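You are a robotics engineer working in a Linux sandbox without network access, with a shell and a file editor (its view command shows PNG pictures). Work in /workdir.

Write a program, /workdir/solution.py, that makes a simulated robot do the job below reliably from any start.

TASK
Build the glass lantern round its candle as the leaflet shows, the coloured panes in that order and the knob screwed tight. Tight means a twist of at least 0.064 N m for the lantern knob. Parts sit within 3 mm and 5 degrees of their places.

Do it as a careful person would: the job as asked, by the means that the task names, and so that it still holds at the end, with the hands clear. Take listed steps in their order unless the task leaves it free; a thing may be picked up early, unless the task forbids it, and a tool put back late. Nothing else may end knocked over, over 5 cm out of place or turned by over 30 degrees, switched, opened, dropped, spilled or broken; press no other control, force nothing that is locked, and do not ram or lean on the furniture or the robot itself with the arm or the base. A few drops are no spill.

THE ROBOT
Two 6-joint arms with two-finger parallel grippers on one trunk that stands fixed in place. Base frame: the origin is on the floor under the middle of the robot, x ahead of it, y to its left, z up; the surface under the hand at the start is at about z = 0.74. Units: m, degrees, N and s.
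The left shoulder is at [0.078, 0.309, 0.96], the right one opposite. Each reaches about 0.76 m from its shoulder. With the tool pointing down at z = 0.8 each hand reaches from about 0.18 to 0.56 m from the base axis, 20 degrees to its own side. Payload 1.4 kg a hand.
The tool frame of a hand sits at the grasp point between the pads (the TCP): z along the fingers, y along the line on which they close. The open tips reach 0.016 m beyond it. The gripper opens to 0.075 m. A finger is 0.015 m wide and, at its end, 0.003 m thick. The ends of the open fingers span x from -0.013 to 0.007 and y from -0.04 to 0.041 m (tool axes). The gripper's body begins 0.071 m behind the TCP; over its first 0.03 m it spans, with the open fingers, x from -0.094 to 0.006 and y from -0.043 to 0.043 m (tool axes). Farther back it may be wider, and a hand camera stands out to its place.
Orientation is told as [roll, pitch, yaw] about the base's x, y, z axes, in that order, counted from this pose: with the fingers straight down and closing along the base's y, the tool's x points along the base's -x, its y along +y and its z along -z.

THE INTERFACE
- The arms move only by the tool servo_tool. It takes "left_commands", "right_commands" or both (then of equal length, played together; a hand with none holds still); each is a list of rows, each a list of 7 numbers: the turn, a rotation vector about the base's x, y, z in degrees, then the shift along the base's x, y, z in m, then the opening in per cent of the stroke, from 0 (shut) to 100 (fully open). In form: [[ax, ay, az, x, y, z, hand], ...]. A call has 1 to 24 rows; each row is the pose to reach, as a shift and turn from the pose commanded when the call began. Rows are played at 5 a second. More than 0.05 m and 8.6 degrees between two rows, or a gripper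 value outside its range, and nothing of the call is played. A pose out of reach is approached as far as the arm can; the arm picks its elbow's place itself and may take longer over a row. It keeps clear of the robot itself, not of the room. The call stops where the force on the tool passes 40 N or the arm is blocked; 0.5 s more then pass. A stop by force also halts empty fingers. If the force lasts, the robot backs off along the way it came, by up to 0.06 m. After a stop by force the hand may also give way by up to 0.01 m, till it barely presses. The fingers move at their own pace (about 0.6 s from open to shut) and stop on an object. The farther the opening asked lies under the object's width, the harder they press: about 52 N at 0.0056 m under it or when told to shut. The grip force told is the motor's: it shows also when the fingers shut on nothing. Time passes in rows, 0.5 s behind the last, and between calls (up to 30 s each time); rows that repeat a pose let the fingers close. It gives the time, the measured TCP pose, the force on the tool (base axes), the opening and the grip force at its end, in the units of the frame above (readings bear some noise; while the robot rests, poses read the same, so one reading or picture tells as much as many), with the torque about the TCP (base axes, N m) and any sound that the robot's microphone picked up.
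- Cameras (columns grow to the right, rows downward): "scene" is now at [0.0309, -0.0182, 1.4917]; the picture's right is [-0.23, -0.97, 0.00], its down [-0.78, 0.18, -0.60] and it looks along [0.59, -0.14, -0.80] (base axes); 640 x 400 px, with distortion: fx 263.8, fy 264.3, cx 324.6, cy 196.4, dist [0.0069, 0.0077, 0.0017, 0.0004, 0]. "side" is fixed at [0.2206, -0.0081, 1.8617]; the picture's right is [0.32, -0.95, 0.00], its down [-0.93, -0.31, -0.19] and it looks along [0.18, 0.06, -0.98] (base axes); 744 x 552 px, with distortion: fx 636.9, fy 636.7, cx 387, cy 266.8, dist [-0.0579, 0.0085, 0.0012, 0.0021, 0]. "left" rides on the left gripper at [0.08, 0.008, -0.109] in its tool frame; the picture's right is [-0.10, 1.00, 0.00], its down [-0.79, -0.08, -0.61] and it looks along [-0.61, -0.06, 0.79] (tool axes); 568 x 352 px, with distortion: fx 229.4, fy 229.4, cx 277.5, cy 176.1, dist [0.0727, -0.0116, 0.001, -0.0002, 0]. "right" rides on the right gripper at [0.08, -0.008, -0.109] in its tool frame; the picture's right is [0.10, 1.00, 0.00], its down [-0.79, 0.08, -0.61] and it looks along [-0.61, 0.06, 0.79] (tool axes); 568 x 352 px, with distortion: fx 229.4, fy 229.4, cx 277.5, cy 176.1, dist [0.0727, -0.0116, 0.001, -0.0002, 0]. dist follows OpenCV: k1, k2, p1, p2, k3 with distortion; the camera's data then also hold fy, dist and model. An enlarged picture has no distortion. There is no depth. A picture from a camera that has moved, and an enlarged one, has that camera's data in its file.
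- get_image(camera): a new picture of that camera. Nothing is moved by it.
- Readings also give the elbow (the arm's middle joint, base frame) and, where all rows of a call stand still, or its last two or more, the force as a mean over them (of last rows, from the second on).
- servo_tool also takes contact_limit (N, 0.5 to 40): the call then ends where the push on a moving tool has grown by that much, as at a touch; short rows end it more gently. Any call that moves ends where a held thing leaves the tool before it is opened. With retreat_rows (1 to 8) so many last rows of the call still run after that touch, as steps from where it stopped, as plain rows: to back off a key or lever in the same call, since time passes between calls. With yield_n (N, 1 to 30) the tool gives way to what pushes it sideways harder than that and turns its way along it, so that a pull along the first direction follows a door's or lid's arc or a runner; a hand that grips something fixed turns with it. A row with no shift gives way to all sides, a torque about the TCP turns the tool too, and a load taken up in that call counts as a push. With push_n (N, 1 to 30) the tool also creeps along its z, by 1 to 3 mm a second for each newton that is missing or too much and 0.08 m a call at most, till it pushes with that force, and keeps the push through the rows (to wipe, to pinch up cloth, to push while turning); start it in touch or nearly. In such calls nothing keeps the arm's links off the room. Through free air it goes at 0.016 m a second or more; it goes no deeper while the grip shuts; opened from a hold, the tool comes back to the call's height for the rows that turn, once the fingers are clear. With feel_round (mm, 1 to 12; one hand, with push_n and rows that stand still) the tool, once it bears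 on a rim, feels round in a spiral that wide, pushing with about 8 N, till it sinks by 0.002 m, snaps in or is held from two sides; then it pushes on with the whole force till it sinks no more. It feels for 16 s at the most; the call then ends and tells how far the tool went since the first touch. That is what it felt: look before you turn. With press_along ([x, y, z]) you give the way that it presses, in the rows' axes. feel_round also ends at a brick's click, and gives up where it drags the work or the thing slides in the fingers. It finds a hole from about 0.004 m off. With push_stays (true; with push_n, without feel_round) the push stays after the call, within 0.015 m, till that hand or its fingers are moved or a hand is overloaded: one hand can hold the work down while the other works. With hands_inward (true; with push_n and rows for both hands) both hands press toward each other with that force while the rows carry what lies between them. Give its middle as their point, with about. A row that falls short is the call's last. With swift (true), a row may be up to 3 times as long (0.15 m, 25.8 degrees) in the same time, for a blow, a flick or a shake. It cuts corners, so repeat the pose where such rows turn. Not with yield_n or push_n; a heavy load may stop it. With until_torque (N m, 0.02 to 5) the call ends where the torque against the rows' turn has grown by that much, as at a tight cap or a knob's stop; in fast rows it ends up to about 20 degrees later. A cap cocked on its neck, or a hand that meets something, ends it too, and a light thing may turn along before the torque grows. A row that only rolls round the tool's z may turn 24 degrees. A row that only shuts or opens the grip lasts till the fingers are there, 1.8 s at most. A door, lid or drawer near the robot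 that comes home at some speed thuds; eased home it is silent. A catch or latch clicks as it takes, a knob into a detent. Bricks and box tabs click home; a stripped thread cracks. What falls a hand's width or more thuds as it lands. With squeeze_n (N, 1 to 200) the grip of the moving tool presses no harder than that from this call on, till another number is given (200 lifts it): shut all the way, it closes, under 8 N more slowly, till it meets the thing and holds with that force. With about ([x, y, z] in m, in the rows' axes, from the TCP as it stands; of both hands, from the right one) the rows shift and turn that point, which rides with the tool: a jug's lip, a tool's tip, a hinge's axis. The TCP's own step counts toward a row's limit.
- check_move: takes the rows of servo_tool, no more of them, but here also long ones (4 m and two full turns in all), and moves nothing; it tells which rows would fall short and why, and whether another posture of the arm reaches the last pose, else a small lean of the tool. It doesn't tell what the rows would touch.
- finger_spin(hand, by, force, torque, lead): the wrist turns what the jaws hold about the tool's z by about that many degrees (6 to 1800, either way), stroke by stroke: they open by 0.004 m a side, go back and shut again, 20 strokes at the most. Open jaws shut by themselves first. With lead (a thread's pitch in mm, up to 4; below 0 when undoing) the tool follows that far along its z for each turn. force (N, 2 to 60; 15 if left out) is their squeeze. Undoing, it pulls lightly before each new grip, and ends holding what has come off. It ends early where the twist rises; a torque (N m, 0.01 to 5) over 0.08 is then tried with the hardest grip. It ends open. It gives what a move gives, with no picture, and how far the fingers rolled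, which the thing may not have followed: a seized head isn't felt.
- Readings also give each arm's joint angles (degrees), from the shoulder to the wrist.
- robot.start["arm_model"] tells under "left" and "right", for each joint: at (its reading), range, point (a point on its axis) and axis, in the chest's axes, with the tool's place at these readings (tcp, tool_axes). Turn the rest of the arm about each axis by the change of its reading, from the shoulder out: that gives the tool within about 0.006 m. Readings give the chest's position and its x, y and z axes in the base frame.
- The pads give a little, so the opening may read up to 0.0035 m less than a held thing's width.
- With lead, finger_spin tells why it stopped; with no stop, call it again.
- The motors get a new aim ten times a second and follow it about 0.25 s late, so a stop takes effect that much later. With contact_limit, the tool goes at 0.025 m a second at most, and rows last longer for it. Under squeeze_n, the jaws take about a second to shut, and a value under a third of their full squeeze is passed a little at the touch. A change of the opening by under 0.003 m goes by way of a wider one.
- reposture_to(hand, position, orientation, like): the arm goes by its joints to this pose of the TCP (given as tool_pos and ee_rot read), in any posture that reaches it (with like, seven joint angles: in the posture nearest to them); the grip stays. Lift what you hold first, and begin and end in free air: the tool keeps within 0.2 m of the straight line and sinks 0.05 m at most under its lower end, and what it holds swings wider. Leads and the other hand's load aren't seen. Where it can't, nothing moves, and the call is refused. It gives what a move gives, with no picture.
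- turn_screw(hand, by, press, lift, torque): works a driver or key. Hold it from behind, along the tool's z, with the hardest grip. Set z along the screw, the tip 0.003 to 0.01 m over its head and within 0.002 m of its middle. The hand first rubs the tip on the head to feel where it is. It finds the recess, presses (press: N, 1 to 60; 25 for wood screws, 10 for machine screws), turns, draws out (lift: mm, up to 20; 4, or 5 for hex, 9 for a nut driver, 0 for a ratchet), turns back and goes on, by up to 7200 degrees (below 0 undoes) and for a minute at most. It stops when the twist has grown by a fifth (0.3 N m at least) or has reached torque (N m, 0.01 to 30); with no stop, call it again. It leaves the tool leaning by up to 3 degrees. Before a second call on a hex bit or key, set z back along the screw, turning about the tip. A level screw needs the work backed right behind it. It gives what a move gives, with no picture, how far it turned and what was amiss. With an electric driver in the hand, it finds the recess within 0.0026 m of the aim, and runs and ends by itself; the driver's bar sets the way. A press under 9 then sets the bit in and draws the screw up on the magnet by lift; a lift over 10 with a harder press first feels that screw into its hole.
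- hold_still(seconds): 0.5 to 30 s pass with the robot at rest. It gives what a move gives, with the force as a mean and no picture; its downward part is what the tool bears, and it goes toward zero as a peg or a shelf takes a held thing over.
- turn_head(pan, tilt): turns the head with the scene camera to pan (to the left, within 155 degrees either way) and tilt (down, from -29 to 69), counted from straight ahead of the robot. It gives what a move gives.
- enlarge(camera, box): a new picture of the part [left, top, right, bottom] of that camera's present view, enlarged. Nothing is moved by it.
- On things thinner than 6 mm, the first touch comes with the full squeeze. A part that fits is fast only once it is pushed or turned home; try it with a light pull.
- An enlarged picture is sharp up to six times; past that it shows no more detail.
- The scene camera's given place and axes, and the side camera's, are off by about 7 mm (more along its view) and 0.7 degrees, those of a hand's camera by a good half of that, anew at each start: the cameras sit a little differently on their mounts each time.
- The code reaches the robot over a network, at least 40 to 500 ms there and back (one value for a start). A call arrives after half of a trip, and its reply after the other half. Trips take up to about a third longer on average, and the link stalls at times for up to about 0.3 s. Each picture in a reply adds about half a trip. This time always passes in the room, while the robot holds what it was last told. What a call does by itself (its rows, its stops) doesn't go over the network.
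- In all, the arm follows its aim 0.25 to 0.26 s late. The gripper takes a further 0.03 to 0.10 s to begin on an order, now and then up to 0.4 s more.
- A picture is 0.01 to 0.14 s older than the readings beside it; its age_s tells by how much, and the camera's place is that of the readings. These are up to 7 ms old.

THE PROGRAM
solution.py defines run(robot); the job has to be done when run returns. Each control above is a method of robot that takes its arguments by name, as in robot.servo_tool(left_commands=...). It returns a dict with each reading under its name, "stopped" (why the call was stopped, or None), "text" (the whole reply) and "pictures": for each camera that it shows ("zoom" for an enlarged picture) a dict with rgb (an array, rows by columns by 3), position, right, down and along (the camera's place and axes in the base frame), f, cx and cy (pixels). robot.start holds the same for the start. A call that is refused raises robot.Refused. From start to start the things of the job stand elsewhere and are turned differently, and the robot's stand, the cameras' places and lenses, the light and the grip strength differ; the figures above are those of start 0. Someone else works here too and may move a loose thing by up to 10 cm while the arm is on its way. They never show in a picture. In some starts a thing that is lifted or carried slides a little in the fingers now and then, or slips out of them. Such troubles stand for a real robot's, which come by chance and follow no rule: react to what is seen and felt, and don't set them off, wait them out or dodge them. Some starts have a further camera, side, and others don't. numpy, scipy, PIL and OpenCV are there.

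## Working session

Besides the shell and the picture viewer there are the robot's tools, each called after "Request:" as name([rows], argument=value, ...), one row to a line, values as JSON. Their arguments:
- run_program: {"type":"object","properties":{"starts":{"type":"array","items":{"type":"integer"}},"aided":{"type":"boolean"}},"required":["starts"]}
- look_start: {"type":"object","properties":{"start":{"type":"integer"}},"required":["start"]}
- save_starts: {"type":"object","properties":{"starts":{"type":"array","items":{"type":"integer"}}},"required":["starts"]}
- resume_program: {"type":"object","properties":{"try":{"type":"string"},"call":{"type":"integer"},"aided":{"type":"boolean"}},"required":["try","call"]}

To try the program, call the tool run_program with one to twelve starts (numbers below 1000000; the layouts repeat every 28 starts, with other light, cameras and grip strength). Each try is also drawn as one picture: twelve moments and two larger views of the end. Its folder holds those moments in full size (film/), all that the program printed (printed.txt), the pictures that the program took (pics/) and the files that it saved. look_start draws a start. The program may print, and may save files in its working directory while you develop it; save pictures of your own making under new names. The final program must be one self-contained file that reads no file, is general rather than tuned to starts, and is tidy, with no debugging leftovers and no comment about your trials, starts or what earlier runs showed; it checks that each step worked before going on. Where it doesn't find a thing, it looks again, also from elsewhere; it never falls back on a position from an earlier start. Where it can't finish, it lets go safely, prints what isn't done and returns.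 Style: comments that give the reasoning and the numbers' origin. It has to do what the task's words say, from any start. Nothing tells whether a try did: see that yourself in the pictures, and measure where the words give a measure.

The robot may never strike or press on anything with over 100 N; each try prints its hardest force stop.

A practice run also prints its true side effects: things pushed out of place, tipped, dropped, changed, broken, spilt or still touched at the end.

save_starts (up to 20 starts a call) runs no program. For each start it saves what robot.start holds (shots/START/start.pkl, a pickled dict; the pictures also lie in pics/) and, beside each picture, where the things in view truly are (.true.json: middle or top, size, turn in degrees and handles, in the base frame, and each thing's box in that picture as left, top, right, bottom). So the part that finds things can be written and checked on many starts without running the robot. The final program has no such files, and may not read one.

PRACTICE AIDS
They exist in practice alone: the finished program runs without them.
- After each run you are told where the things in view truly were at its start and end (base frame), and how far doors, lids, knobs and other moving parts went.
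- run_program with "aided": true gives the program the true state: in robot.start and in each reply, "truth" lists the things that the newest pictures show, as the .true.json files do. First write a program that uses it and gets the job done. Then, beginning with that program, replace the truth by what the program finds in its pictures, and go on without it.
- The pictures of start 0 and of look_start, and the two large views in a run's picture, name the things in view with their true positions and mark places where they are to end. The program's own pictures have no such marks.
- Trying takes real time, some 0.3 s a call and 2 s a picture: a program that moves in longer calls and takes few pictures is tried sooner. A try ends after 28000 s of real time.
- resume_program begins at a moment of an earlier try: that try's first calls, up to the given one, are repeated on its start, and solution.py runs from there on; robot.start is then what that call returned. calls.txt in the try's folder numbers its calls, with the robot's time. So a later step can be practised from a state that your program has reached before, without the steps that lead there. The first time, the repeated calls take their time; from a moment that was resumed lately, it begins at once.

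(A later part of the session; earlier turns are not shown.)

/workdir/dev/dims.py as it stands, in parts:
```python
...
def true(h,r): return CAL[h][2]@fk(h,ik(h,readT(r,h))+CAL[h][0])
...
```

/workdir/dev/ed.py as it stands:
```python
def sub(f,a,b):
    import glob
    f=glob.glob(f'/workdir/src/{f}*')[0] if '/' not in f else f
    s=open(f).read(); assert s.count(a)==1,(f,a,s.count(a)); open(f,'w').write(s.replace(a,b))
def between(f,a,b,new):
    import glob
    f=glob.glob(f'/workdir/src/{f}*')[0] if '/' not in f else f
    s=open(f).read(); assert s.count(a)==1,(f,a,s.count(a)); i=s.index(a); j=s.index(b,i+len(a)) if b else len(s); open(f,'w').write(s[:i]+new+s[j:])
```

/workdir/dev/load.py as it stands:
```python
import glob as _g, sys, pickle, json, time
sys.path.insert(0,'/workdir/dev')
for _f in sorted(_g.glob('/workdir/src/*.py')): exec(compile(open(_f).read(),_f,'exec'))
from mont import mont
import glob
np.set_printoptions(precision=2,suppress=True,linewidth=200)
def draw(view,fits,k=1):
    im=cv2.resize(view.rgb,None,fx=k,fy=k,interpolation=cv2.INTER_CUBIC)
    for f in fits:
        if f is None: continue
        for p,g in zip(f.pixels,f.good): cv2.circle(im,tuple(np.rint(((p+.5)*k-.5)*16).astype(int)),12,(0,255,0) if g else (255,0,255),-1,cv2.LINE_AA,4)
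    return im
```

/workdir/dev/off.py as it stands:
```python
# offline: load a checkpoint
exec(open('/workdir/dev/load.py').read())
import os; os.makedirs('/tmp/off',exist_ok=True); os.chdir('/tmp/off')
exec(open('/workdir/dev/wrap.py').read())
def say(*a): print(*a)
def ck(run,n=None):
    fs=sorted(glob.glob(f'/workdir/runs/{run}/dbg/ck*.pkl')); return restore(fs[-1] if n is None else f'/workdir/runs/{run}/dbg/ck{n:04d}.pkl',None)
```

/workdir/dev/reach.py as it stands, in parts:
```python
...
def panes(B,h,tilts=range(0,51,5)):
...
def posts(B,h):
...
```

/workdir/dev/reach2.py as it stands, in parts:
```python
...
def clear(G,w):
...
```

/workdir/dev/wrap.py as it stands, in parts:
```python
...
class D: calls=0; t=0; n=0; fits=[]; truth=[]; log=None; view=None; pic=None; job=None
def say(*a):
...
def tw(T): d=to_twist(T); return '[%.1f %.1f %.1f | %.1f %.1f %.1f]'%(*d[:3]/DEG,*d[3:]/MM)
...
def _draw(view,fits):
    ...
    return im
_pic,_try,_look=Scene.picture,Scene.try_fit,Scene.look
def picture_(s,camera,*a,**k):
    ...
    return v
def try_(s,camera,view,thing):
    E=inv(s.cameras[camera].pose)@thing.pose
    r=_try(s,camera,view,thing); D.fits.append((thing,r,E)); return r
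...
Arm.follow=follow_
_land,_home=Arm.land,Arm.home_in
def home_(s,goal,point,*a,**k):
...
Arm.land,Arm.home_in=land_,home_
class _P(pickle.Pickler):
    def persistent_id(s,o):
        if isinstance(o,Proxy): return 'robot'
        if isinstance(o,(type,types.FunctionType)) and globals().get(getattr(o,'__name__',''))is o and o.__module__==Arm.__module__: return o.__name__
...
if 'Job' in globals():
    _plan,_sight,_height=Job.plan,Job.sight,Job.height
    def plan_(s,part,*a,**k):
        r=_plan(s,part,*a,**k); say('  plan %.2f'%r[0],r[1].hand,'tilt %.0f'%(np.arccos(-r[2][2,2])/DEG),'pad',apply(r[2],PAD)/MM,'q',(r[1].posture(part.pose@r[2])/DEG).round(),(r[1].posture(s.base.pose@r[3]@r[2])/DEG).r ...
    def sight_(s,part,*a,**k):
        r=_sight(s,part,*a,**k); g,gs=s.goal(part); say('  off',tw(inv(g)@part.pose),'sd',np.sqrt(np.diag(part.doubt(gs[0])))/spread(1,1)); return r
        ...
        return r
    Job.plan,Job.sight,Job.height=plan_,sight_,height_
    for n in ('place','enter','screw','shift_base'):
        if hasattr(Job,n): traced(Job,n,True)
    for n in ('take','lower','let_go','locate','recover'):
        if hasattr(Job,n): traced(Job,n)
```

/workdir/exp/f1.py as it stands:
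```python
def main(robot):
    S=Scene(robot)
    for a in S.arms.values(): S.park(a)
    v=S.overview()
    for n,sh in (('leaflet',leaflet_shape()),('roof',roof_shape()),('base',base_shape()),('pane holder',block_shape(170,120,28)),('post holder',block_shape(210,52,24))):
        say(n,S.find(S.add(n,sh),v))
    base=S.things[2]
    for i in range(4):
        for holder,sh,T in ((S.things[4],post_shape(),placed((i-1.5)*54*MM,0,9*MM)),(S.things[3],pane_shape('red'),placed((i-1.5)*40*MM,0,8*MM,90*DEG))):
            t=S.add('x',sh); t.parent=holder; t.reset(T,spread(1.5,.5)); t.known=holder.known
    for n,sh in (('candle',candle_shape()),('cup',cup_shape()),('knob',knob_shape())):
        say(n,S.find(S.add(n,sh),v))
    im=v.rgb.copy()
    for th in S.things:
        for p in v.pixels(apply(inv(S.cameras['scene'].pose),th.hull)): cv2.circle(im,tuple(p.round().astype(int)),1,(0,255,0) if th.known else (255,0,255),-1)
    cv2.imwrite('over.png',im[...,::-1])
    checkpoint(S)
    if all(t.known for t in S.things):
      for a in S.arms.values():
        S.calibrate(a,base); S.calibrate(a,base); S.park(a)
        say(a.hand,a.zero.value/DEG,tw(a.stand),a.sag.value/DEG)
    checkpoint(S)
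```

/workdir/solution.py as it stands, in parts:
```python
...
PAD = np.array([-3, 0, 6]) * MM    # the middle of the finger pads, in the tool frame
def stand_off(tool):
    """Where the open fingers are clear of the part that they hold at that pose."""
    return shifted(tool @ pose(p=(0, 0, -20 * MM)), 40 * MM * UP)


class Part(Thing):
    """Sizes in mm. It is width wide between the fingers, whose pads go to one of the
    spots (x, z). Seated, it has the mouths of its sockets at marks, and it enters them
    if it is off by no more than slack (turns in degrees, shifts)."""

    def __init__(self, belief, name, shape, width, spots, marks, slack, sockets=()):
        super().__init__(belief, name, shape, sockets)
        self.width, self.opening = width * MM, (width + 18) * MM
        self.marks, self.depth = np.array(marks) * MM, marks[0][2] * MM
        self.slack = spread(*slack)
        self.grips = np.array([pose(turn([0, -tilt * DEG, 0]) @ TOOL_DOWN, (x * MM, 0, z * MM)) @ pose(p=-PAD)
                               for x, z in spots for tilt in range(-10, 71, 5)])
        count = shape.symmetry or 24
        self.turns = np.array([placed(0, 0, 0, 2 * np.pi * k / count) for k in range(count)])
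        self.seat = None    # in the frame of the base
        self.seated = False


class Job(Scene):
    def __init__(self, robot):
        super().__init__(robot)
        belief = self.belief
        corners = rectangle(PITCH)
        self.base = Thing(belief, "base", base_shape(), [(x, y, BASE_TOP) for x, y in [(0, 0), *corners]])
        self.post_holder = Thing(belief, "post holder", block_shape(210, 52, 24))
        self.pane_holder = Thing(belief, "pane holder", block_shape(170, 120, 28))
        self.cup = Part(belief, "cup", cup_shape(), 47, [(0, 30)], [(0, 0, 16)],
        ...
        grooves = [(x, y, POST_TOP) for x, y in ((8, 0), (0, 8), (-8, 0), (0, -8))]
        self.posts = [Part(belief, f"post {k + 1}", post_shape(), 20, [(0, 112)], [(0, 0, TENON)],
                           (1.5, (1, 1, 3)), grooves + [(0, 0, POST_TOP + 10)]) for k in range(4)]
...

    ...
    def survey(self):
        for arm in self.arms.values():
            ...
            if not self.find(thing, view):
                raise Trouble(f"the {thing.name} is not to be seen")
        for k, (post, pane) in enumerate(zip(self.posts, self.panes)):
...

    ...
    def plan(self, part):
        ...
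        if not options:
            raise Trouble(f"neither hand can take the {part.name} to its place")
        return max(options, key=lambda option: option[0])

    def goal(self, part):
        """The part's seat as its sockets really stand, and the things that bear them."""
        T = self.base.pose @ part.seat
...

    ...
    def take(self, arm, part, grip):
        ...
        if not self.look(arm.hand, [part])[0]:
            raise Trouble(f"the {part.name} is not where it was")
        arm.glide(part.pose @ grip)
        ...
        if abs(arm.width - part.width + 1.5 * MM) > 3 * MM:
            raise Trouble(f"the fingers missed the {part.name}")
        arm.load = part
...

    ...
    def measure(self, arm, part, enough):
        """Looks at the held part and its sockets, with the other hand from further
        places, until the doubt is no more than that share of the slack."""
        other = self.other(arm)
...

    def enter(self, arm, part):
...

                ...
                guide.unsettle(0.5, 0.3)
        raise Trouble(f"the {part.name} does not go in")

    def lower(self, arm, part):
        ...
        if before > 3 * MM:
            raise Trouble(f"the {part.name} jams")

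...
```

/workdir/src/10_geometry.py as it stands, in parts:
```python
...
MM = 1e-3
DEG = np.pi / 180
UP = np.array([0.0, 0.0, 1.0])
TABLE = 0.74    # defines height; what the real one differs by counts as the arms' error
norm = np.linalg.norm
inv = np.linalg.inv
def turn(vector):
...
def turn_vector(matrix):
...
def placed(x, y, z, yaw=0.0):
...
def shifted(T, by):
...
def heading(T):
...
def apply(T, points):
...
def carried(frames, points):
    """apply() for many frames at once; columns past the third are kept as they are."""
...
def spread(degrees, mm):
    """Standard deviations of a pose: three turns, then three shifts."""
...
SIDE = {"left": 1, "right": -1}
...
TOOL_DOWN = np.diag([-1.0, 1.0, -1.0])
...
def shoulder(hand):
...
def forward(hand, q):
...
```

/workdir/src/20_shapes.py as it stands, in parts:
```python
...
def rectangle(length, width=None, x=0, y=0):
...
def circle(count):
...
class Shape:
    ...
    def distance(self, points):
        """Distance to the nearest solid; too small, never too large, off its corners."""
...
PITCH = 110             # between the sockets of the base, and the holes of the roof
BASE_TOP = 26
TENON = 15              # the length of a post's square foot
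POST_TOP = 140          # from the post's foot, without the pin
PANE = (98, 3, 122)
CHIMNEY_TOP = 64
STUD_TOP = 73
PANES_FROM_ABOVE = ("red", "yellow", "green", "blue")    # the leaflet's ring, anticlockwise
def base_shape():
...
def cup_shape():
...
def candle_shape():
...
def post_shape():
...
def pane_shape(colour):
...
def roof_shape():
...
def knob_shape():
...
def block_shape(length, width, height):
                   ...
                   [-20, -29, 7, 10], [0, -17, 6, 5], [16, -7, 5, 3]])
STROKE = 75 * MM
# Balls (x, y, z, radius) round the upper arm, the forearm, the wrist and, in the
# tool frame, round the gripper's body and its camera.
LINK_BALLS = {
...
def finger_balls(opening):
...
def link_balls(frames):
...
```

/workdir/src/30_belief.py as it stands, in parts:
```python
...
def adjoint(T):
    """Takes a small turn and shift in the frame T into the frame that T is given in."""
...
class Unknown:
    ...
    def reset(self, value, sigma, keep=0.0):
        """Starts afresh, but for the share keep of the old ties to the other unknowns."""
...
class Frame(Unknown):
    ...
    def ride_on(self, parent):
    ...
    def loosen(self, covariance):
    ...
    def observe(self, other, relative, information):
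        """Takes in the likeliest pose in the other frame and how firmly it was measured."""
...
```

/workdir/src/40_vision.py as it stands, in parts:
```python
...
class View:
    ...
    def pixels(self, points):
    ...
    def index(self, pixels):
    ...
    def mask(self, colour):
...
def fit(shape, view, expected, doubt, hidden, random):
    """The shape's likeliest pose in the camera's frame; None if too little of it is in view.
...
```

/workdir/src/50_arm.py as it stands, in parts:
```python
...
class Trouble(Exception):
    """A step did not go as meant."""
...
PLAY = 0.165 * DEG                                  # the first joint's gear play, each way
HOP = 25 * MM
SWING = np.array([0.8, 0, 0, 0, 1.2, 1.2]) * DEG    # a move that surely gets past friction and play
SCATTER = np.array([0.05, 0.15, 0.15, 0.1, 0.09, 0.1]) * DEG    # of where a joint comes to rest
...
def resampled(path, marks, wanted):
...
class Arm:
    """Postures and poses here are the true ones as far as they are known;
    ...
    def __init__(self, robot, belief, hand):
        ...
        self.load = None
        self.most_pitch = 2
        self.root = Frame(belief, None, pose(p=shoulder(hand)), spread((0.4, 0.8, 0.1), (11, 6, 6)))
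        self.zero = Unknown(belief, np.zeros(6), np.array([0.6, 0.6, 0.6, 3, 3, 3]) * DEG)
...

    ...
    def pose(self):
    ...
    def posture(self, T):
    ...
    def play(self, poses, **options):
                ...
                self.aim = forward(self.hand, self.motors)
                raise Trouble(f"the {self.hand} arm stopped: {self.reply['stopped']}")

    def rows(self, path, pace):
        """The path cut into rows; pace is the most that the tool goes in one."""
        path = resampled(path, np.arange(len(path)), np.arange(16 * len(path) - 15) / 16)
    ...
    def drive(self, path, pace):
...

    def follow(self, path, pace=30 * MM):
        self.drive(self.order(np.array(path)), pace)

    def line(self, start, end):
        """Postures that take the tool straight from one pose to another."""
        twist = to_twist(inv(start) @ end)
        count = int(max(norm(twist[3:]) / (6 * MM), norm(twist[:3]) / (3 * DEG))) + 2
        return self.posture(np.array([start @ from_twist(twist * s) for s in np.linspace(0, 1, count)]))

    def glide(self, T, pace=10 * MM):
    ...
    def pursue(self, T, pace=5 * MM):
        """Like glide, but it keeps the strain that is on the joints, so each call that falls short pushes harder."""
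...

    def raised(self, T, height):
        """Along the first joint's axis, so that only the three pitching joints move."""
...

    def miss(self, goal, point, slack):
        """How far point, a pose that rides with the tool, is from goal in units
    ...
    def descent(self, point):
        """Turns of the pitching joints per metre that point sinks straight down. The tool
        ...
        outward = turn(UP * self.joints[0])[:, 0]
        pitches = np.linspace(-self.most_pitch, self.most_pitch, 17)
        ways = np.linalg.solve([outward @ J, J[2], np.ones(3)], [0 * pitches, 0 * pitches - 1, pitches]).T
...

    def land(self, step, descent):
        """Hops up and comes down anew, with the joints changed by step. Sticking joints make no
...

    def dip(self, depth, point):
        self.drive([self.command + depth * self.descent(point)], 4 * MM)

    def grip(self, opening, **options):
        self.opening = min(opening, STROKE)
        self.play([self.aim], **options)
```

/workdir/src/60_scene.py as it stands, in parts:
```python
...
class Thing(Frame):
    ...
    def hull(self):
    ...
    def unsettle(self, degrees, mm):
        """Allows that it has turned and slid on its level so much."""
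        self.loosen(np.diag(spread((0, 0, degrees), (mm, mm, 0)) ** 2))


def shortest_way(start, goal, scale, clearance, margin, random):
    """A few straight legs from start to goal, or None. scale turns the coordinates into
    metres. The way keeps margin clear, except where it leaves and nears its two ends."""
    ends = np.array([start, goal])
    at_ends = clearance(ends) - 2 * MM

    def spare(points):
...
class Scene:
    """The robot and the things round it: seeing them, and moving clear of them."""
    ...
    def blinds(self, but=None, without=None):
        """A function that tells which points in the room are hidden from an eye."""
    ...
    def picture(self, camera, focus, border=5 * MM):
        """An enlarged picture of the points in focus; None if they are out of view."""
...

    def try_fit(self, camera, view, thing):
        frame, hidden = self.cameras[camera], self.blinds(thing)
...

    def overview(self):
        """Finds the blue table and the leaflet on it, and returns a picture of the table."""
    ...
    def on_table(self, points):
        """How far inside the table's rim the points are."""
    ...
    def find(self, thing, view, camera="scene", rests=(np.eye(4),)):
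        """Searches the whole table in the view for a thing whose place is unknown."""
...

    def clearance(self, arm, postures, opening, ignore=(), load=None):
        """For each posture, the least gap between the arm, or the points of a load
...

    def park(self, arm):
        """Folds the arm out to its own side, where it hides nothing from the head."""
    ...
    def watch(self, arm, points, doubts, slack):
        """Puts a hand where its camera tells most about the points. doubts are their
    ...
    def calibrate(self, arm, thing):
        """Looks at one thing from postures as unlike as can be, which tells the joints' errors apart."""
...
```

```bash
cd /workdir && cat > /tmp/e.py <<'EOF'
import sys; sys.path.insert(0,'/workdir/dev')
from ed import *
# ---- arm
sub('50','        self.most_pitch = 2\n','')
sub('50','np.linspace(-self.most_pitch, self.most_pitch, 17)','np.linspace(-2, 2, 17)')
between('50','    def follow(self','    def line(self','''    def follow(self, path, pace=30 * MM):
        self.drive(self.order(np.array(path)), pace)

    def learn(self, posture, share):
        """Makes up in later commands for a share of what the last one fell short of the posture."""
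        self.trim += share * (posture - self.joints).clip(-2 * DEG, 2 * DEG)

''')
between('50','    def raised(self','    def miss(self','')
between('50','    def land(self','    def dip(self','''    def land(self, goal, point, slack):
        """Hops up and comes down with point on goal. Sticking joints make no small steps, but
        the same way down repeats to some 0.5 mm. Joints 1, 5 and 6 swing back and forth at the
        top if that gains more than their scatter loses; else friction holds them still."""
        miss, J = self.miss(goal, point, slack)
        choices = []
        for moving in product((0, 1), [1], [1], [1], (0, 1), (0, 1)):
            step = np.linalg.lstsq(J * moving, miss, rcond=None)[0]
            choices.append((norm(miss - J @ step) ** 2 + norm(J * moving * SCATTER) ** 2, moving, step))
        _, moving, step = min(choices)
        end, swing = self.joints + step, SWING * moving
        order = np.where(moving, self.order(end), self.command)
        top = order - HOP * self.descent(point)
        rows = [*self.rows([self.command, top - swing], 15 * MM)]
        if swing.any():
            rows += [top - share * swing for share in (0.6, 0.25, 0.08, 0)]
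        # The last rows let it creep to a halt before it is read.
        self.play(forward(self.hand, [*rows, *self.rows([top, order], 4 * MM), order, order]))
        if moving[0]:
            self.slack = -PLAY
        self.landings += moving
        self.learn(end, moving / self.landings.clip(1, 3))

''')
sub('50','''    def grip(self, opening, **options):
        self.opening = min(opening, STROKE)
        self.play([self.aim], **options)''','''    def grip(self, opening, **options):
        self.opening = min(opening, STROKE)
        self.play([self.aim], **options)

    def holds(self, part):
        """The pads give, so the opening reads up to 3.5 mm under the width."""
        return max(part.width - 4.5 * MM, 1 * MM) < self.width < part.width + 2 * MM''')
sub('50','''                raise Trouble(f"the {self.hand} arm stopped: {self.reply['stopped']}")
''','''                raise Trouble(f"the {self.hand} arm stopped: {self.reply['stopped']}")
            if self.load and not self.holds(self.load):
                raise Trouble(f"the {self.load.name} has left the fingers")
''')
# ---- scene
sub('60','''        self.loosen(np.diag(spread((0, 0, degrees), (mm, mm, 0)) ** 2))
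''','''        self.loosen(np.diag(spread((0, 0, degrees), (mm, mm, 0)) ** 2))

    def jolt(self):
        """Covariance of what a slide in the fingers or a nudge may do to its pose."""
        if isinstance(self.parent, Arm):
            root = adjoint(inv(self.value) @ pose(p=PAD)) * spread((1, 5, 1), (4, 0.7, 4))
            return root @ root.T
        return np.diag((spread(2, 3) if self.parent else spread((0, 0, 4), (5, 5, 0))) ** 2)
''')
between('60','    def try_fit(self','    def overview','''    def try_fit(self, camera, view, thing, extra=0):
        frame, hidden = self.cameras[camera], self.blinds(thing)
        T = frame.pose
        return fit(thing.shape, view, inv(T) @ thing.pose, thing.doubt(frame) + extra,
                   lambda points: hidden(T[:3, 3], apply(T, points)), self.random)

    def look(self, camera, things, focus=None):
        """Measures the things in one picture. Returns for each True, False
        (it isn't where it should be) or None (that place doesn't show)."""
        frame = self.cameras[camera]
        doubt = np.sqrt(np.trace(things[0].doubt(frame)[3:, 3:]))
        focus = np.concatenate([thing.hull for thing in things]) if focus is None else focus
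        view = self.picture(camera, focus, 5 * MM + 1.5 * doubt)
        verdicts = []
        for thing in things:
            result = view and self.try_fit(camera, view, thing)
            if result and result.quality < 0.9:    # it may have moved since it was last seen
                moved = self.try_fit(camera, view, thing, thing.jolt())
                if moved and moved.quality > max(0.7, result.quality + 0.08 + 4 / len(moved.good)):
                    thing.loosen(thing.jolt())
                    result = moved
            verdicts.append(result and bool(result.quality > self.SEEN))
            if verdicts[-1]:
                thing.observe(frame, result.pose, result.information)
        return verdicts

''')
between('60','    def clearance(self','    def park(self','''    def clearance(self, arm, postures, opening, load=None, alone=False):
        """For each posture, the least gap between the arm, or the points of a load (in the
        tool's frame), and anything else; alone, as if the other arm were out of the way."""
        frames = arm.frames(postures)
        body = link_balls(frames) + [0, 0, 0, 5 * MM]
        balls = [body, carried(frames[-1], finger_balls(opening))]
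        if load is not None:
            balls.append(carried(frames[-1], np.c_[load, np.zeros(len(load))]))
        balls = np.concatenate(balls, 1)
        gaps = balls[..., 2] - TABLE
        solids = [(thing.shape, thing.pose) for thing in self.things if thing is not arm.load]
        for shape, T in solids + [(self.deck, placed(0, 0, TABLE))]:
            near = norm(balls[..., :3] - apply(T, shape.middle), axis=-1) < shape.radius + balls[..., 3] + 0.06
            if near.any():
                gaps[near] = np.minimum(gaps[near], shape.distance(apply(inv(T), balls[near][:, :3])))
        if not alone:
            other = self.other(arm)
            frames = other.frames(other.joints)
            theirs = np.r_[link_balls(frames), carried(frames[-1], finger_balls(other.width)[::3])]
            apart = norm(balls[:, ::2, None, :3] - theirs[:, :3], axis=-1) - theirs[:, 3]
            # 25 mm more between the arms, or the robot's own guard would stop the move.
            gaps[:, ::2] = np.minimum(gaps[:, ::2], apart.min(-1) - 25 * MM)
        return np.where(arm.room(postures) > 0, (gaps - balls[..., 3]).min(1), -1)

    def travel(self, arm, posture):
        load = arm.load and apply(arm.load.value, arm.load.shape.hull)
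        opening = max(arm.width, arm.opening)
        for margin in (25 * MM, 15 * MM, 8 * MM):
            way = shortest_way(arm.joints, posture, self.JOINT_SCALE,
                               lambda q: self.clearance(arm, q, opening, load), margin, self.random)
            if way is not None:
                arm.landings[:] = 0
                arm.follow(way[1:])
                arm.learn(posture, 0.4)
                return
        raise Trouble(f"no clear way for the {arm.hand} arm")

''')
sub('20','STROKE = 75 * MM\n','STROKE = 75 * MM\nPAD = np.array([-3, 0, 6]) * MM    # the middle of the finger pads\n')
EOF
python3 /tmp/e.py
cat > src/70_job.py <<'EOF'


# ---------------------------------------------------------------- the job

def stand_off(tool):
    """Where the open fingers are clear of the part that they hold at that pose."""
    return shifted(tool @ pose(p=(0, 0, -20 * MM)), 40 * MM * UP)


def standing(spots):
    """Poses on the table for rows of x, y and yaw."""
    return np.array([placed(x, y, TABLE, yaw) for x, y, yaw in spots])


class Part(Thing):
    """Sizes in mm. It is width wide between the fingers, whose pads go to one of the
    spots (x, z). Seated, it has the mouths of its sockets at marks, and it enters them
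    if it is off by no more than slack (turns in degrees, shifts)."""

    def __init__(self, belief, name, shape, width, spots, marks, slack, sockets=()):
        super().__init__(belief, name, shape, sockets)
        self.width, self.opening = width * MM, (width + 18) * MM
        self.marks, self.depth = np.array(marks) * MM, marks[0][2] * MM
        self.slack = spread(*slack)
        choices = np.array([(x * MM, z * MM, tilt * DEG) for x, z in spots for tilt in range(0, 71, 5)])
        self.grips = np.array([pose(turn([0, -tilt, 0]) @ TOOL_DOWN, (x, 0, z)) @ pose(p=-PAD)
                               for x, z, tilt in choices])
        # The first spot holds best, and at a tilt of 15 degrees the hand's camera sees most.
        self.costs = np.abs(choices - [*choices[0, :2], 15 * DEG]) @ [4, 6, 0.2]
        count = shape.symmetry or 24
        self.turns = np.array([placed(0, 0, 0, 2 * np.pi * k / count) for k in range(count)])
        self.seat = None    # in the frame of the base
        self.seated = False


class Job(Scene):
    def __init__(self, robot):
        super().__init__(robot)
        belief = self.belief
        corners = rectangle(PITCH)
        self.base = Thing(belief, "base", base_shape(), [(x, y, BASE_TOP) for x, y in [(0, 0), *corners]])
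        self.post_holder = Thing(belief, "post holder", block_shape(210, 52, 24))
        self.pane_holder = Thing(belief, "pane holder", block_shape(170, 120, 28))
        self.cup = Part(belief, "cup", cup_shape(), 47, [(0, 30)], [(0, 0, 16)],
                        ((2, 2, 20), (0.9, 0.9, 2)), [(0, 0, 32)])
        self.candle = Part(belief, "candle", candle_shape(), 38, [(0, 52)], [(0, 0, 27.5)],
                           ((2, 2, 20), (0.9, 0.9, 2)))
        grooves = [(x, y, POST_TOP) for x, y in ((8, 0), (0, 8), (-8, 0), (0, -8))]
        self.posts = [Part(belief, f"post {k + 1}", post_shape(), 20, [(0, 112)], [(0, 0, TENON)],
                           (1.5, (0.9, 0.9, 2)), grooves + [(0, 0, POST_TOP + 10)]) for k in range(4)]
        self.panes = [Part(belief, colour + " pane", pane_shape(colour), PANE[1],
                           list(product((0, 20), (107, 115))), [(x, 0, 125) for x in (-47, 47)],
                           ((1.2, 0.8, 0.5), (0.7, 0.5, 2)))
                      for colour in ("blue", "green", "yellow", "red")]
        self.roof = Part(belief, "roof", roof_shape(), 33, [(0, 55)], [(x, y, 10) for x, y in corners],
                         ((1, 1, 0.7), (1, 1, 2)), [(0, 0, STUD_TOP)])
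        self.knob = Part(belief, "knob", knob_shape(), 28, [(0, 16)], [(0, 0, STUD_TOP - CHIMNEY_TOP)],
                         ((2, 2, 20), (0.7, 0.7, 2)))
        self.parts = [self.cup, self.candle, *self.posts, *self.panes, self.roof, self.knob]
        for part, z in ((self.cup, 10), (self.candle, 14.5), (self.roof, 151), (self.knob, 215)):
            part.seat = placed(0, 0, z * MM)

    # ------------------------------------------------------------ finding the parts

    def survey(self):
        for arm in self.arms.values():
            self.park(arm)
        view = self.overview()
        for thing in (self.roof, self.base, self.pane_holder, self.post_holder):
            if not self.find(thing, view):
                raise Trouble(f"the {thing.name} is not to be seen")
        for k, (post, pane) in enumerate(zip(self.posts, self.panes)):
            post.parent, pane.parent = self.post_holder, self.pane_holder
            post.reset(placed((k - 1.5) * 54 * MM, 0, 9 * MM), spread((0.3, 0.3, 2), 0.5))
            pane.reset(placed((k - 1.5) * 40 * MM, 0, 8 * MM, 90 * DEG), spread((2, 0.2, 0.5), (1, 0.5, 0.3)))
            post.known = pane.known = True
        for thing in (self.candle, self.cup, self.knob):
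            if not self.find(thing, view):
                raise Trouble(f"the {thing.name} is not to be seen")
        for arm in self.arms.values():
            self.calibrate(arm, self.base)
            self.park(arm)
        self.read_colours()
        self.share_out_corners()

    def read_colours(self):
        self.look("scene", self.panes)
        view = self.picture("scene", np.concatenate([pane.hull for pane in self.panes]))
        face = np.mgrid[-45:46:5, 0:1, 70:120:5].reshape(3, -1).T * MM
        slots = [view.index(view.pixels(apply(inv(self.cameras["scene"].pose) @ pane.pose, face)))
                 for pane in self.panes]
        votes = np.array([[view.mask(pane.shape.colour)[slot].mean() for slot in slots] for pane in self.panes])
        order = max(permutations(range(4)), key=lambda order: votes[range(4), order].sum())
        for pane, T in zip(self.panes, [self.panes[k].value for k in order]):
            pane.reset(T, spread((2, 0.2, 0.5), (1, 0.5, 0.3)))

    # ------------------------------------------------------------ planning

    def share_out_corners(self):
        """The far posts go in first, so that no hand has to reach over a standing one."""
        seats = [placed(x * MM, y * MM, (BASE_TOP - TENON) * MM) for x, y in rectangle(PITCH)]
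        hand = min(SIDE, key=lambda hand: norm(self.post_holder.pose[:3, 3] - shoulder(hand)))
        seats.sort(key=lambda seat: -norm((self.base.pose @ seat)[:3, 3] - shoulder(hand)))
        for post, seat in zip(self.posts, seats):
            post.seat = seat

    def share_out_sides(self, first):
        """The base looks alike from all four sides, so the leaflet's ring may begin at any."""
        for pane in self.panes:
            side = first + PANES_FROM_ABOVE.index(pane.shape.colour)
            pane.seat = placed(0, 0, 0, side * np.pi / 2) @ placed(0, PITCH / 2 * MM, BASE_TOP * MM)

    def ease(self, arm, tools, opening, lift):
        """How well the hand gets to each of the tool poses, and from there lift
        higher: 1 with room all round, under 0 if it can't."""
        postures = arm.posture(np.stack([tools, stand_off(tools), shifted(tools, UP * (lift + HOP))], -3))
        ease = (arm.room(postures).min(-1) - 2 * DEG) / (15 * DEG)
        reached = ease > 0
        if reached.any():
            gaps = self.clearance(arm, postures[reached].reshape(-1, 6), opening, alone=True).reshape(-1, 3).min(1)
            ease[reached] = np.where(gaps > 1 * MM, ease[reached].clip(0, 1) * (gaps / (6 * MM)).clip(0, 1) ** 0.5, -1)
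        return ease

    def seating_ease(self, arm, part, grips):
        """The ease at the part's seat for each of its turns and each of the grips."""
        ease = self.ease(arm, (self.base.pose @ part.seat @ part.turns)[:, None] @ grips, part.opening, part.depth)
        if part is self.knob:    # it must go on clockwise from there, by 60 degrees or better 120
            onward = np.minimum.accumulate([np.roll(ease, k, 0) for k in range(9)])
            ease = np.where(onward[4] > 0, onward[4:].clip(0).mean(0), -1)
        return ease

    def best_turn(self, arm, tools, ease):
        """Among equally easy tool poses, the one with the straightest wrist."""
        return np.argmax(ease - 0.05 * np.nan_to_num(norm(arm.posture(tools)[:, 4:], axis=1)))

    def plan(self, part):
        """The ease, arm and grip with which the part is best taken to its seat."""
        options = []
        for arm in self.arms.values():
            tools = (part.pose @ part.turns)[:, None] @ part.grips
            take = self.ease(arm, tools, part.opening, 25 * MM)
            both = take.max(0)
            both[both > 0] = np.minimum(both[both > 0], self.seating_ease(arm, part, part.grips[both > 0]).max(0))
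            g = np.argmax(np.where(both > 0, both - part.costs, -9))
            options.append((both[g], arm, part.turns[self.best_turn(arm, tools[:, g], take[:, g])] @ part.grips[g]))
        return max(options, key=lambda option: option[0])

    def outlook(self, T, least):
        """The ease of the hardest step to come with the base at T, and the side where the
        ring should then begin. It gives up as soon as that falls under least."""
        def hardest(parts, ease):
            for part in parts:
                if ease > least:
                    ease, part.known = min(ease, self.plan(part)[0]), False
            for part in parts:
                part.known = True
            return ease

        real, self.base.value, options = self.base.value, T, []
        top = hardest([self.roof, self.knob], 1)
        for first in range(4):
            self.share_out_sides(first)
            options.append((hardest(self.panes, top), first))
            least = max(least, options[-1][0])
        self.base.value = real
        return max(options, key=lambda option: option[0])

    def elbow_room(self, spots):
        """The gap round the base at each of the spots (x, y, yaw)."""
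        rim = carried(standing(spots), self.base.shape.hull[self.base.shape.hull[:, 2] == 0] + 8 * MM * UP)
        gaps = [thing.shape.distance(apply(inv(thing.pose), rim)) for thing in self.things
                if thing.parent is None and thing is not self.base]
        return np.min(gaps + [self.on_table(rim) + 10 * MM], (0, 2))

    def stations(self, start):
        """Free spots for the base, first those where a hand best reaches over all four sides."""
        spots = start + np.mgrid[-0.24:0.07:0.015, -0.15:0.19:0.015, -1:1.01:0.125].reshape(3, -1).T
        spots = spots[self.elbow_room(spots) > 15 * MM]
        arm = min(self.arms.values(), key=lambda arm: norm(self.pane_holder.pose[:3, 3] - shoulder(arm.hand)))
        self.share_out_sides(0)
        room = np.full(len(spots), 30 * DEG)
        for pane in self.panes:
            tools = standing(spots)[:, None, None] @ (pane.seat @ pane.turns)[:, None] @ pane.grips[-9:-1:2]
            both = [arm.room(arm.posture(shifted(tools, UP * z))) for z in (0, pane.depth + HOP)]
            room = np.minimum(room, np.min(both, 0).max((1, 2)))
        merit = room - norm(spots[:, :2] - shoulder(arm.hand)[:2], axis=1) - norm((spots - start) * [0.5, 0.5, 0.05], axis=1)
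        found = []
        for spot in spots[np.argsort(-merit)[:400]]:
            if all(norm((spot - other) * self.SPOT_SCALE) > 30 * MM for other in found):
                found.append(spot)
        return found[:16]

    def handle(self, way):
        """The ease, arm, post and grip with which the base is best drawn along the way."""
        real, options = self.base.value, []
        spots = standing(resampled(way, np.arange(len(way)), np.arange(0, len(way) - 0.9, 0.25)))
        for arm, post in product(self.arms.values(), self.posts):
            grips = (post.turns[:, None] @ post.grips).reshape(-1, 4, 4)
            ease = 1 - np.tile(post.costs, len(post.turns))
            for self.base.value in spots:
                ease[ease > 0] = np.minimum(ease[ease > 0], self.ease(arm, post.pose @ grips[ease > 0], post.opening, 0))
            options.append((ease.max(), arm, post, grips[ease.argmax()]))
        self.base.value = real
        return max(options, key=lambda option: option[0])

    SPOT_SCALE = np.array([1, 1, 0.1])    # the base's corners go 0.1 m per radian

    def spot(self):
        return np.r_[self.base.pose[:2, 3], heading(self.base.pose)]

    def plan_station(self):
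        """The way along which the base is best moved before the panes go in; None if it may stay."""
        best, choice = max(self.outlook(self.base.pose, 0)[0] + 0.1, 0), None
        for spot in self.stations(self.spot()) if best < 0.6 else []:
            way = shortest_way(self.spot(), spot, self.SPOT_SCALE, self.elbow_room, 15 * MM, self.random)
            if way is not None:
                ease = self.outlook(standing([spot])[0], best)[0]
                if ease > best and self.handle(way)[0] > 0.2:
                    best, choice = ease, way
            if best > 0.6:
                break
        return choice

    # ------------------------------------------------------------ handling

    def grasp(self, arm, part, grip):
        self.park(self.other(arm))
        arm.opening = part.opening
        self.travel(arm, arm.posture(stand_off(part.pose @ grip)))
        part.unsettle(1, 1)
        slack = spread(3, (2.5, 2, 2.5))
        for count in range(6):    # someone may move it at any time, so the last act is a look
            if not self.look(arm.hand, [part])[0]:
                raise Trouble(f"the {part.name} is not where it was")
            if count == 0:
                arm.glide(part.pose @ grip)
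                arm.learn(arm.posture(part.pose @ grip), 0.8)
            elif norm(arm.miss(part.pose @ grip, np.eye(4), slack)[0]) < 1 + 0.2 * count:
                break
            else:
                arm.land(part.pose @ grip, np.eye(4), slack)
        else:
            raise Trouble(f"the fingers do not get round the {part.name}")
        arm.grip(0)
        if not arm.holds(part):
            raise Trouble(f"the fingers missed the {part.name}")

    def lift(self, arm, height):
        goal = shifted(arm.pose, height * UP)
        for _ in range(3):    # friction and the load take up part of the first try
            if goal[2, 3] - arm.pose[2, 3] > 12 * MM:
                arm.pursue(goal, 8 * MM)

    def take(self, part):
        ease, arm, grip = self.plan(part)
        if ease <= 0:
            raise Trouble(f"neither hand can take the {part.name} to its place")
        self.grasp(arm, part, grip)
        arm.load = part
        part.ride_on(arm)
        part.loosen(np.diag(spread(1, 1) ** 2))
        self.lift(arm, 50 * MM)
        self.look(arm.hand, [part])

    def goal(self, part):
        """The part's seat as its sockets really stand, and the things that bear them."""
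        T = self.base.pose @ part.seat
        sockets = [(thing, point) for thing in [self.base] + [p for p in self.parts if p.seated and p is not part]
                   for point in apply(inv(T) @ thing.pose, thing.sockets)]
        guides, points = zip(*[min(sockets, key=lambda socket: norm(socket[1] - mark)) for mark in part.marks])
        gaps = points - part.marks
        yaw = np.cross(part.marks, gaps)[:, 2].sum() / ((part.marks[:, :2] ** 2).sum() + 1e-9)
        return T @ placed(*gaps.mean(0), yaw), list(guides)

    def height(self, part):
        return (inv(self.goal(part)[0]) @ part.pose)[2, 3]

    def sight(self, part, cameras):
        """Looks at the part and at what it goes into."""
        goal, guides = self.goal(part)
        things = list(dict.fromkeys([self.base, *guides, part]))
        focus = np.r_[part.hull, apply(goal, part.shape.hull), self.base.hull]
        verdicts = [self.look(camera, things, focus) for camera in cameras]
        for thing, seen in zip(things, zip(*verdicts)):
            if False in seen and True not in seen:
                raise Trouble(f"the {thing.name} is not where it should be")

    def measure(self, arm, part):
        """Looks at the held part and its sockets, with the other hand from further
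        places, until the doubt is under half of the slack."""
        other = self.other(arm)
        for count in range(3):
            self.sight(part, [arm.hand, "scene", other.hand])
            goal, guides = self.goal(part)
            levers = [goal[:3, :3] @ adjoint(pose(p=-tip))[3:] for tip in part.marks * [1, 1, 0]]
            doubts = np.array([A @ part.doubt(guide) @ A.T for A, guide in zip(levers, guides)])
            slack = goal[:3, :3].T / part.slack[3:, None]
            worst = np.sqrt(np.diagonal(slack @ doubts @ slack.T, 0, 1, 2).max())
            if worst < 0.6 or count == 2 or not self.watch(other, apply(goal, part.marks), doubts, slack):
                break

    def hover(self, arm, part, offset, slack, tries):
        """Lands the part at the offset from the mouths of its sockets until it is within slack, or touches."""
        def aim():
            return self.goal(part)[0] @ pose(p=offset + part.depth * UP), part.value, slack

        for count in range(tries):
            arm.land(*aim())
            if self.height(part) < part.depth + 0.3 * MM:
                return
            if norm(arm.miss(*aim())[0]) < 1.3 + count / tries:
                self.sight(part, [arm.hand, "scene", self.other(arm).hand])
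                if norm(arm.miss(*aim())[0]) < 1 + count / tries:
                    return

    def bring(self, arm, part):
        self.park(self.other(arm))
        grip = inv(part.value)
        ease = self.seating_ease(arm, part, grip[None])[:, 0]
        part.seat = part.seat @ part.turns[self.best_turn(arm, self.base.pose @ part.seat @ part.turns @ grip, ease)]
        self.travel(arm, arm.posture(self.goal(part)[0] @ placed(0, 0, part.depth + HOP) @ grip))
        part.loosen(part.jolt() / 4)
        self.base.unsettle(0.3, 0.5)
        self.sight(part, [arm.hand, "scene"])

    def enter(self, arm, part):
        # The first landings may be a centimetre out, so they stay well clear.
        self.hover(arm, part, 16 * MM * UP, part.slack * [3, 3, 3, 3, 3, 1.2], 4)
        for attempt in range(12):
            self.measure(arm, part)
            # Should the aim be off by a steady amount, later tries go round about it.
            aside = circle(5)[2 * attempt % 5] * part.slack[3:5] * (attempt > 1)
            self.hover(arm, part, np.r_[aside, 4 * MM], part.slack, 8)
            arm.dip(13 * MM, part.value)
            if self.height(part) < part.depth - min(3 * MM, part.depth / 6):
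                return
            arm.dip(-HOP, part.value)
            for thing in (part, *self.goal(part)[1]):
                thing.loosen(thing.jolt() / 100)
        raise Trouble(f"the {part.name} does not go in")

    def lower(self, arm, part):
        stalls = 0
        while (before := self.height(part)) > 2 * MM and stalls < 2:
            step = min(25 * MM, before + 2 * MM)
            arm.pursue(self.base.pose @ part.seat @ placed(0, 0, before - step) @ inv(part.value))
            stalls += before - self.height(part) < step / 3
        if before > 4 * MM:
            raise Trouble(f"the {part.name} jams")

    def let_go(self, arm, part):
        arm.glide(arm.pose)    # takes the strain off, or the hand would spring aside
        arm.load = None
        part.ride_on(self.base)
        arm.trim /= 2
        arm.grip(part.opening)
        part.loosen(np.diag(spread(1, 1) ** 2))
        arm.glide(stand_off(arm.pose))

    def shift_base(self, way):
        """Draws the base along the way by one of its posts."""
        _, arm, post, grip = self.handle(way)
        self.grasp(arm, post, grip)
        hold = inv(self.base.pose) @ arm.pose
        for start, end in zip(way, way[1:]):
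            length = norm((end - start) * self.SPOT_SCALE)
            for _ in range(int(length / (8 * MM)) + 6):
                gap = (end - self.spot() + np.pi) % (2 * np.pi) - np.pi
                left = norm(gap * self.SPOT_SCALE)
                if left < 5 * MM:
                    break
                spot = end - (end - start) * max(0, left - 16 * MM) / length
                arm.pursue(standing([spot])[0] @ hold, 4 * MM)
                self.base.value = standing([spot])[0]
                self.base.unsettle(5, 10)
                if not any([self.look(camera, [self.base])[0] for camera in (arm.hand, "scene")]):
                    raise Trouble("the base is lost from sight")
        self.let_go(arm, post)

    def make_room(self):
        way = self.plan_station()
        if way is not None:
            self.shift_base(way)
            for part in self.parts[:6]:
                part.loosen(part.jolt() / 16)
        self.share_out_sides(self.outlook(self.base.pose, 0)[1])

    def screw(self, arm, knob):
        pass

    def place(self, part):
        if not isinstance(part.parent, Arm):
            self.take(part)
        arm = part.parent
        self.bring(arm, part)
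        self.enter(arm, part)
        if part is self.knob:
            self.screw(arm, part)
        else:
            self.lower(arm, part)
        self.let_go(arm, part)
        self.base.unsettle(0.3, 0.5)
        self.sight(part, self.cameras)
        part.seated = True

    def finish(self):
        for part in self.parts:
            if not part.seated:
                if part is self.panes[0]:
                    self.make_room()
                self.place(part)

    def build(self):
        self.survey()
        self.finish()


def run(robot):
    Job(robot).build()
EOF
python3 - <<'EOF'
import sys; sys.path.insert(0,'/workdir/dev')
from ed import *
W='/workdir/dev/wrap.py'
between(W,'def try_(','Scene.picture,Scene.try_fit','''def try_(s,camera,view,thing,*a):
    E=inv(s.cameras[camera].pose)@thing.pose
    r=_try(s,camera,view,thing,*a)
    if a and not (r and r.quality>max(.7,D.fits[-1][1].quality+.08+4/len(r.good))): return r
    D.fits.append((thing,r,E,'JUMP-' if a else '')); return r
def look_(s,camera,things,*a,**k):
    v=_look(s,camera,things,*a,**k)
    if D.view:
        cv2.imwrite('dbg/%04d.jpg'%D.calls,_draw(D.view,{t:f for t,f,*_ in D.fits if f}.values())[...,::-1],[1,88])
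        say('  look',camera,*['%s:%s'%(j+t.name.replace(' ','_'),f and '%.2f/%d%s'%(f.quality,len(f.good),tw(inv(E)@f.pose))) for t,f,E,j in D.fits])
    return v
''')
between(W,'_land,_home=','class _P','''_land=Arm.land
def land_(s,goal,point,*a):
    n=s.landings.copy(); _land(s,goal,point,*a); say('  land',''.join(str(j+1) if s.landings[j]>n[j] else '.' for j in range(6)),tw(inv(goal)@s.pose@point),'trim',(s.trim/DEG).round(1))
Arm.land=land_
_pursue=Arm.pursue
def pursue_(s,T,*a):
    _pursue(s,T,*a); say('  pursue',s.hand[0],(s.pose[:3,3]/MM).round().astype(int),'err',((s.pose[:3,3]-T[:3,3])/MM).round(1),(turn_vector(s.pose[:3,:3]@T[:3,:3].T)/DEG).round(1),'F',s.reply[s.hand+'_ft_force'],s.reply[s.hand+'_ft_torque'])
Arm.pursue=pursue_
''')
between(W,'    def plan_(','    def sight_','''    def plan_(s,arm,part,grip):
        say('> grasp',arm.hand,part.name,'tilt %.0f'%(np.arccos(-grip[2,2])/DEG),'pad',apply(grip,PAD)/MM,'q',(arm.posture(part.pose@grip)/DEG).round()); _plan(s,arm,part,grip)
''')
sub(W,'Job.plan,Job.sight,Job.height\n','Job.grasp,Job.sight,Job.height\n')
sub(W,'Job.plan,Job.sight,Job.height=','Job.grasp,Job.sight,Job.height=')
sub(W,"('place','enter','screw','shift_base')","('place','bring','screw','make_room','recover')")
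sub(W,"('take','lower','let_go','locate','recover')","('enter','lower','let_go','locate','shift_base')")
EOF
cat > dev/plan28.py <<'EOF'
exec(open('/workdir/dev/off.py').read())
import types
def layout(s):
    th={}
    for f in glob.glob(f'/workdir/shots/{s}/pics/*.true.json'):
        for t in json.load(open(f))['things']:
            if 'size' in t: th[(t['name'],tuple(t['centre']))]=t
    return list(th.values())
def tp(t): return placed(*t['centre'][:2],t['foot_top_z'][0],t['yaw']*DEG)
def make(s):
    J=Job(types.SimpleNamespace(start=pickle.load(open(f'/workdir/shots/{s}/start.pkl','rb'))))
    th=layout(s);g=lambda n:[t for t in th if n in t['name']]
    m=lambda L,d=0:placed(*np.mean([t['centre'][:2] for t in L],0),.74,(L[0]['yaw']+d)*DEG)
    for t,T in ((J.base,tp(g('lantern base')[0])),(J.roof,tp(g('lantern roof')[0])),(J.knob,tp(g('lantern knob')[0])),(J.cup,tp(g('brass candle')[0])),(J.candle,tp(g('cream')[0])),(J.post_holder,m(g('grooved'))),(J.pane_holder,m(g('glass pane'),90))): t.value=T; t.known=True
    for k,p in enumerate(J.posts): p.parent=J.post_holder;p.value=placed((k-1.5)*.054,0,.009);p.known=True
    for p in J.panes: p.parent=J.pane_holder;p.value=inv(J.pane_holder.value)@tp(g(p.shape.colour+' glass')[0]);p.known=True
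    H=np.concatenate([t.hull for t in J.things]);lo,hi=H.min(0),H.max(0)
    J.leaflet.value=placed(hi[0]+.085,(lo[1]+hi[1])/2,.74);J.leaflet.known=True
    J.table=cv2.boxPoints(((float(lo[0]+.28),float((lo[1]+hi[1])/2)),(.6,float(hi[1]-lo[1]+.04)),0))
    for a in J.arms.values(): a.motors=np.array([60*SIDE[a.hand],-15,10,-25,0,0])*DEG
    J.share_out_corners(); return J
if __name__=='__main__':
  for s in map(int,sys.argv[1:]):
    J=make(s);o=[];t0=time.time()
    for p in J.parts:
        if p is J.panes[0]:
            t1=time.time();w=J.plan_station()
            if w is not None:
                h=J.handle(w);o.append('[%d legs %d %d %d° dL%d h%.1f%s %.0fs]'%(len(w)-1,*((w[-1]-w[0])/[MM,MM,DEG]),norm(w[-1][:2]-[.06,.3])/MM,h[0],h[1].hand[0],time.time()-t1)));J.base.value=standing(w)[-1]
            else:o.append('[stay %.0fs]'%(time.time()-t1))
            J.share_out_sides(J.outlook(J.base.pose,0)[1])
        e,a,g=J.plan(p);o.append('%s%.1f/%d'%(a.hand[0],e,round(np.arccos(-g[2,2])/DEG)));p.parent=J.base;p.value=p.seat;p.seated=True
    print(s,*o,flush=True)
EOF
(OMP_NUM_THREADS=1 python3 dev/plan28.py $(seq 0 13) > /tmp/a.txt 2>&1 & OMP_NUM_THREADS=1 python3 dev/plan28.py $(seq 14 27) > /tmp/b.txt 2>&1; wait); cat /tmp/a.txt /tmp/b.txt | sed 's/1\.0\//+/g'
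```

```text
  File "/workdir/dev/plan28.py", line 29
    h=J.handle(w);o.append('[%d legs %d %d %d° dL%d h%.1f%s %.0fs]'%(len(w)-1,*((w[-1]-w[0])/[MM,MM,DEG]),norm(w[-1][:2]-[.06,.3])/MM,h[0],h[1].hand[0],time.time()-t1)));J.base.value=standing(w)[-1]
                                                                                                                                                                        ^
SyntaxError: unmatched ')'
  File "/workdir/dev/plan28.py", line 29
    h=J.handle(w);o.append('[%d legs %d %d %d° dL%d h%.1f%s %.0fs]'%(len(w)-1,*((w[-1]-w[0])/[MM,MM,DEG]),norm(w[-1][:2]-[.06,.3])/MM,h[0],h[1].hand[0],time.time()-t1)));J.base.value=standing(w)[-1]
                                                                                                                                                                        ^
SyntaxError: unmatched ')'
```

```bash
cd /workdir && sed -i 's/time.time()-t1)));J.base/time.time()-t1));J.base/' dev/plan28.py; cat > dev/p28.sh <<'EOF'
cd /workdir; (OMP_NUM_THREADS=1 python3 dev/plan28.py $(seq 0 13) > /tmp/a.txt 2>&1 & OMP_NUM_THREADS=1 python3 dev/plan28.py $(seq 14 27) > /tmp/b.txt 2>&1; wait); cat /tmp/a.txt /tmp/b.txt | sed 's/1\.0\//+/g'
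EOF
bash dev/p28.sh
```

```text
0 r0.6/20 l+60 l0.5/60 l+50 l+40 l+25 [1 legs -150 0 7° dL489 h1.0r 1s] l+55 l+30 l+30 l+50 r+20 r0.6/35
1 r0.8/0 r+60 l+35 l+20 l+20 l+15 [stay 0s] l+45 l+60 l+30 l+35 r+25 r0.6/35
2 l0.6/25 l+60 l0.9/45 l+35 l+25 l+15 [1 legs -150 30 7° dL407 h1.0l 1s] l+50 l+40 l+30 l+35 r+30 l0.6/35
3 r0.8/0 l0.9/15 l+35 l+20 l+15 l+15 [stay 0s] l+60 l+30 l+35 l+40 r+25 r0.6/30
4 l0.8/0 l+60 l+25 l+20 l+15 l+15 [2 legs -120 -14 7° dL368 h1.0l 1s] l+30 l+25 l+20 l+40 r+30 l0.6/30
5 r0.8/0 l+60 l+40 l+30 l+20 l+15 [stay 0s] l0.9/45 r+50 l+30 l+45 r+20 r0.6/35
6 r0.6/15 r0.9/15 l+30 l+15 l+15 l+15 [stay 0s] l+40 l+35 l0.7/60 l+25 r+30 l0.6/35
7 l0.6/15 l+60 l+45 l+30 l+25 l+15 [1 legs -180 -14 0° dL385 h1.0l 1s] l+35 l+25 l+25 l+30 r+30 l0.6/35
8 r0.6/20 l+60 r+45 l+70 r+40 l+45 [1 legs -195 14 -21° dL537 h1.0r 1s] l+40 r+50 r+55 l+40 r+20 r0.6/30
9 r0.6/15 r+60 l+65 l+55 l+40 l+30 [stay 0s] r+45 l+55 r+55 r+45 r+40 r0.6/45
10 l0.5/35 l+60 l+40 l+40 l+15 l+15 [1 legs -30 29 42° dL504 h1.0l 3s] l+35 l+30 l+60 l+55 l+50 l0.6/40
11 r0.8/0 l+60 l+55 l+50 l+30 l+25 [1 legs -75 30 35° dL528 h1.0r 1s] l+35 l+35 l0.6/60 l0.7/60 r+25 r0.6/35
12 l0.7/10 r+60 l-4.0/0 l+25 l+15 l+15 [3 legs -195 -90 0° dL372 h1.0l 3s] l+35 l+20 l+25 l+30 l+45 r0.6/35
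13 l0.7/10 r+55 l+35 l+20 l+20 l+15 [stay 0s] l+45 l+35 l+30 l0.8/60 l+35 l0.6/40
14 r0.6/25 l+60 l0.2/70 r+65 l+50 l+25 [1 legs -209 14 -14° dL428 h1.0r 1s] l+25 l+25 l+40 l+40 r+25 r0.6/30
15 l0.8/0 r+60 l+20 l+20 l+15 l+15 [1 legs -164 0 35° dL305 h1.0l 1s] l+30 l+25 l+20 l+30 l+35 r0.6/40
16 l0.6/20 r+60 l+40 l+35 l+20 l+15 [2 legs -135 -60 7° dL459 h1.0l 1s] l+35 l+30 l+25 l+50 r+30 r0.6/35
17 r0.8/0 l+60 l0.7/40 l+25 l+25 l+15 [stay 0s] l+30 r+60 l+50 l+40 r+30 r0.6/40
18 l0.6/15 l+60 l+40 l+30 l+15 l+15 [2 legs -164 -30 14° dL382 h1.0l 1s] l+30 l+40 l+30 l+25 r+40 l0.6/30
19 r0.8/0 l+60 r+25 l+35 l+30 l+15 [stay 0s] l+60 r+30 l+40 r+35 r+20 r0.6/30
20 l0.6/15 r+60 l+35 l+30 l+15 l+15 [2 legs -44 14 28° dL463 h1.0l 1s] l+45 l+30 l+30 l+40 l+50 l0.6/35
21 l0.6/50 l+60 l0.5/55 l+35 l+35 l+15 [2 legs -75 -14 7° dL505 h1.0r 1s] l0.7/60 l+30 l+35 l+50 r+30 r0.6/40
22 l0.8/0 r+60 l+25 l+20 l+15 l+15 [1 legs -150 -14 14° dL343 h1.0l 1s] l+25 l+25 l+20 l+35 l+40 l0.6/25
23 r0.5/30 r+60 r+60 l+30 l+20 l+15 [stay 4s] l+35 l-2.9/0 l+45 l-3.2/0 r+55 l0.4/45
24 r0.6/50 l+60 l0.7/55 l+40 l+40 l+20 [1 legs -195 0 -7° dL405 h1.0l 1s] l+40 l+30 l+25 l+25 l+50 l0.6/30
25 l0.8/0 r+60 l0.3/25 l0.5/25 l+15 l+15 [2 legs -195 0 21° dL324 h1.0l 1s] l+40 l+25 l+30 l+20 l+45 l0.6/35
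26 l0.8/0 r+60 l+20 l+15 l+15 l+15 [stay 0s] l+25 l0.7/50 l+30 l+35 r+45 l-3.1/0
27 r0.6/25 r+60 l+35 l+20 l+15 l+15 [stay 1s] l-4.0/0 l+40 l+40 l+30 r+45 l0.6/35
```

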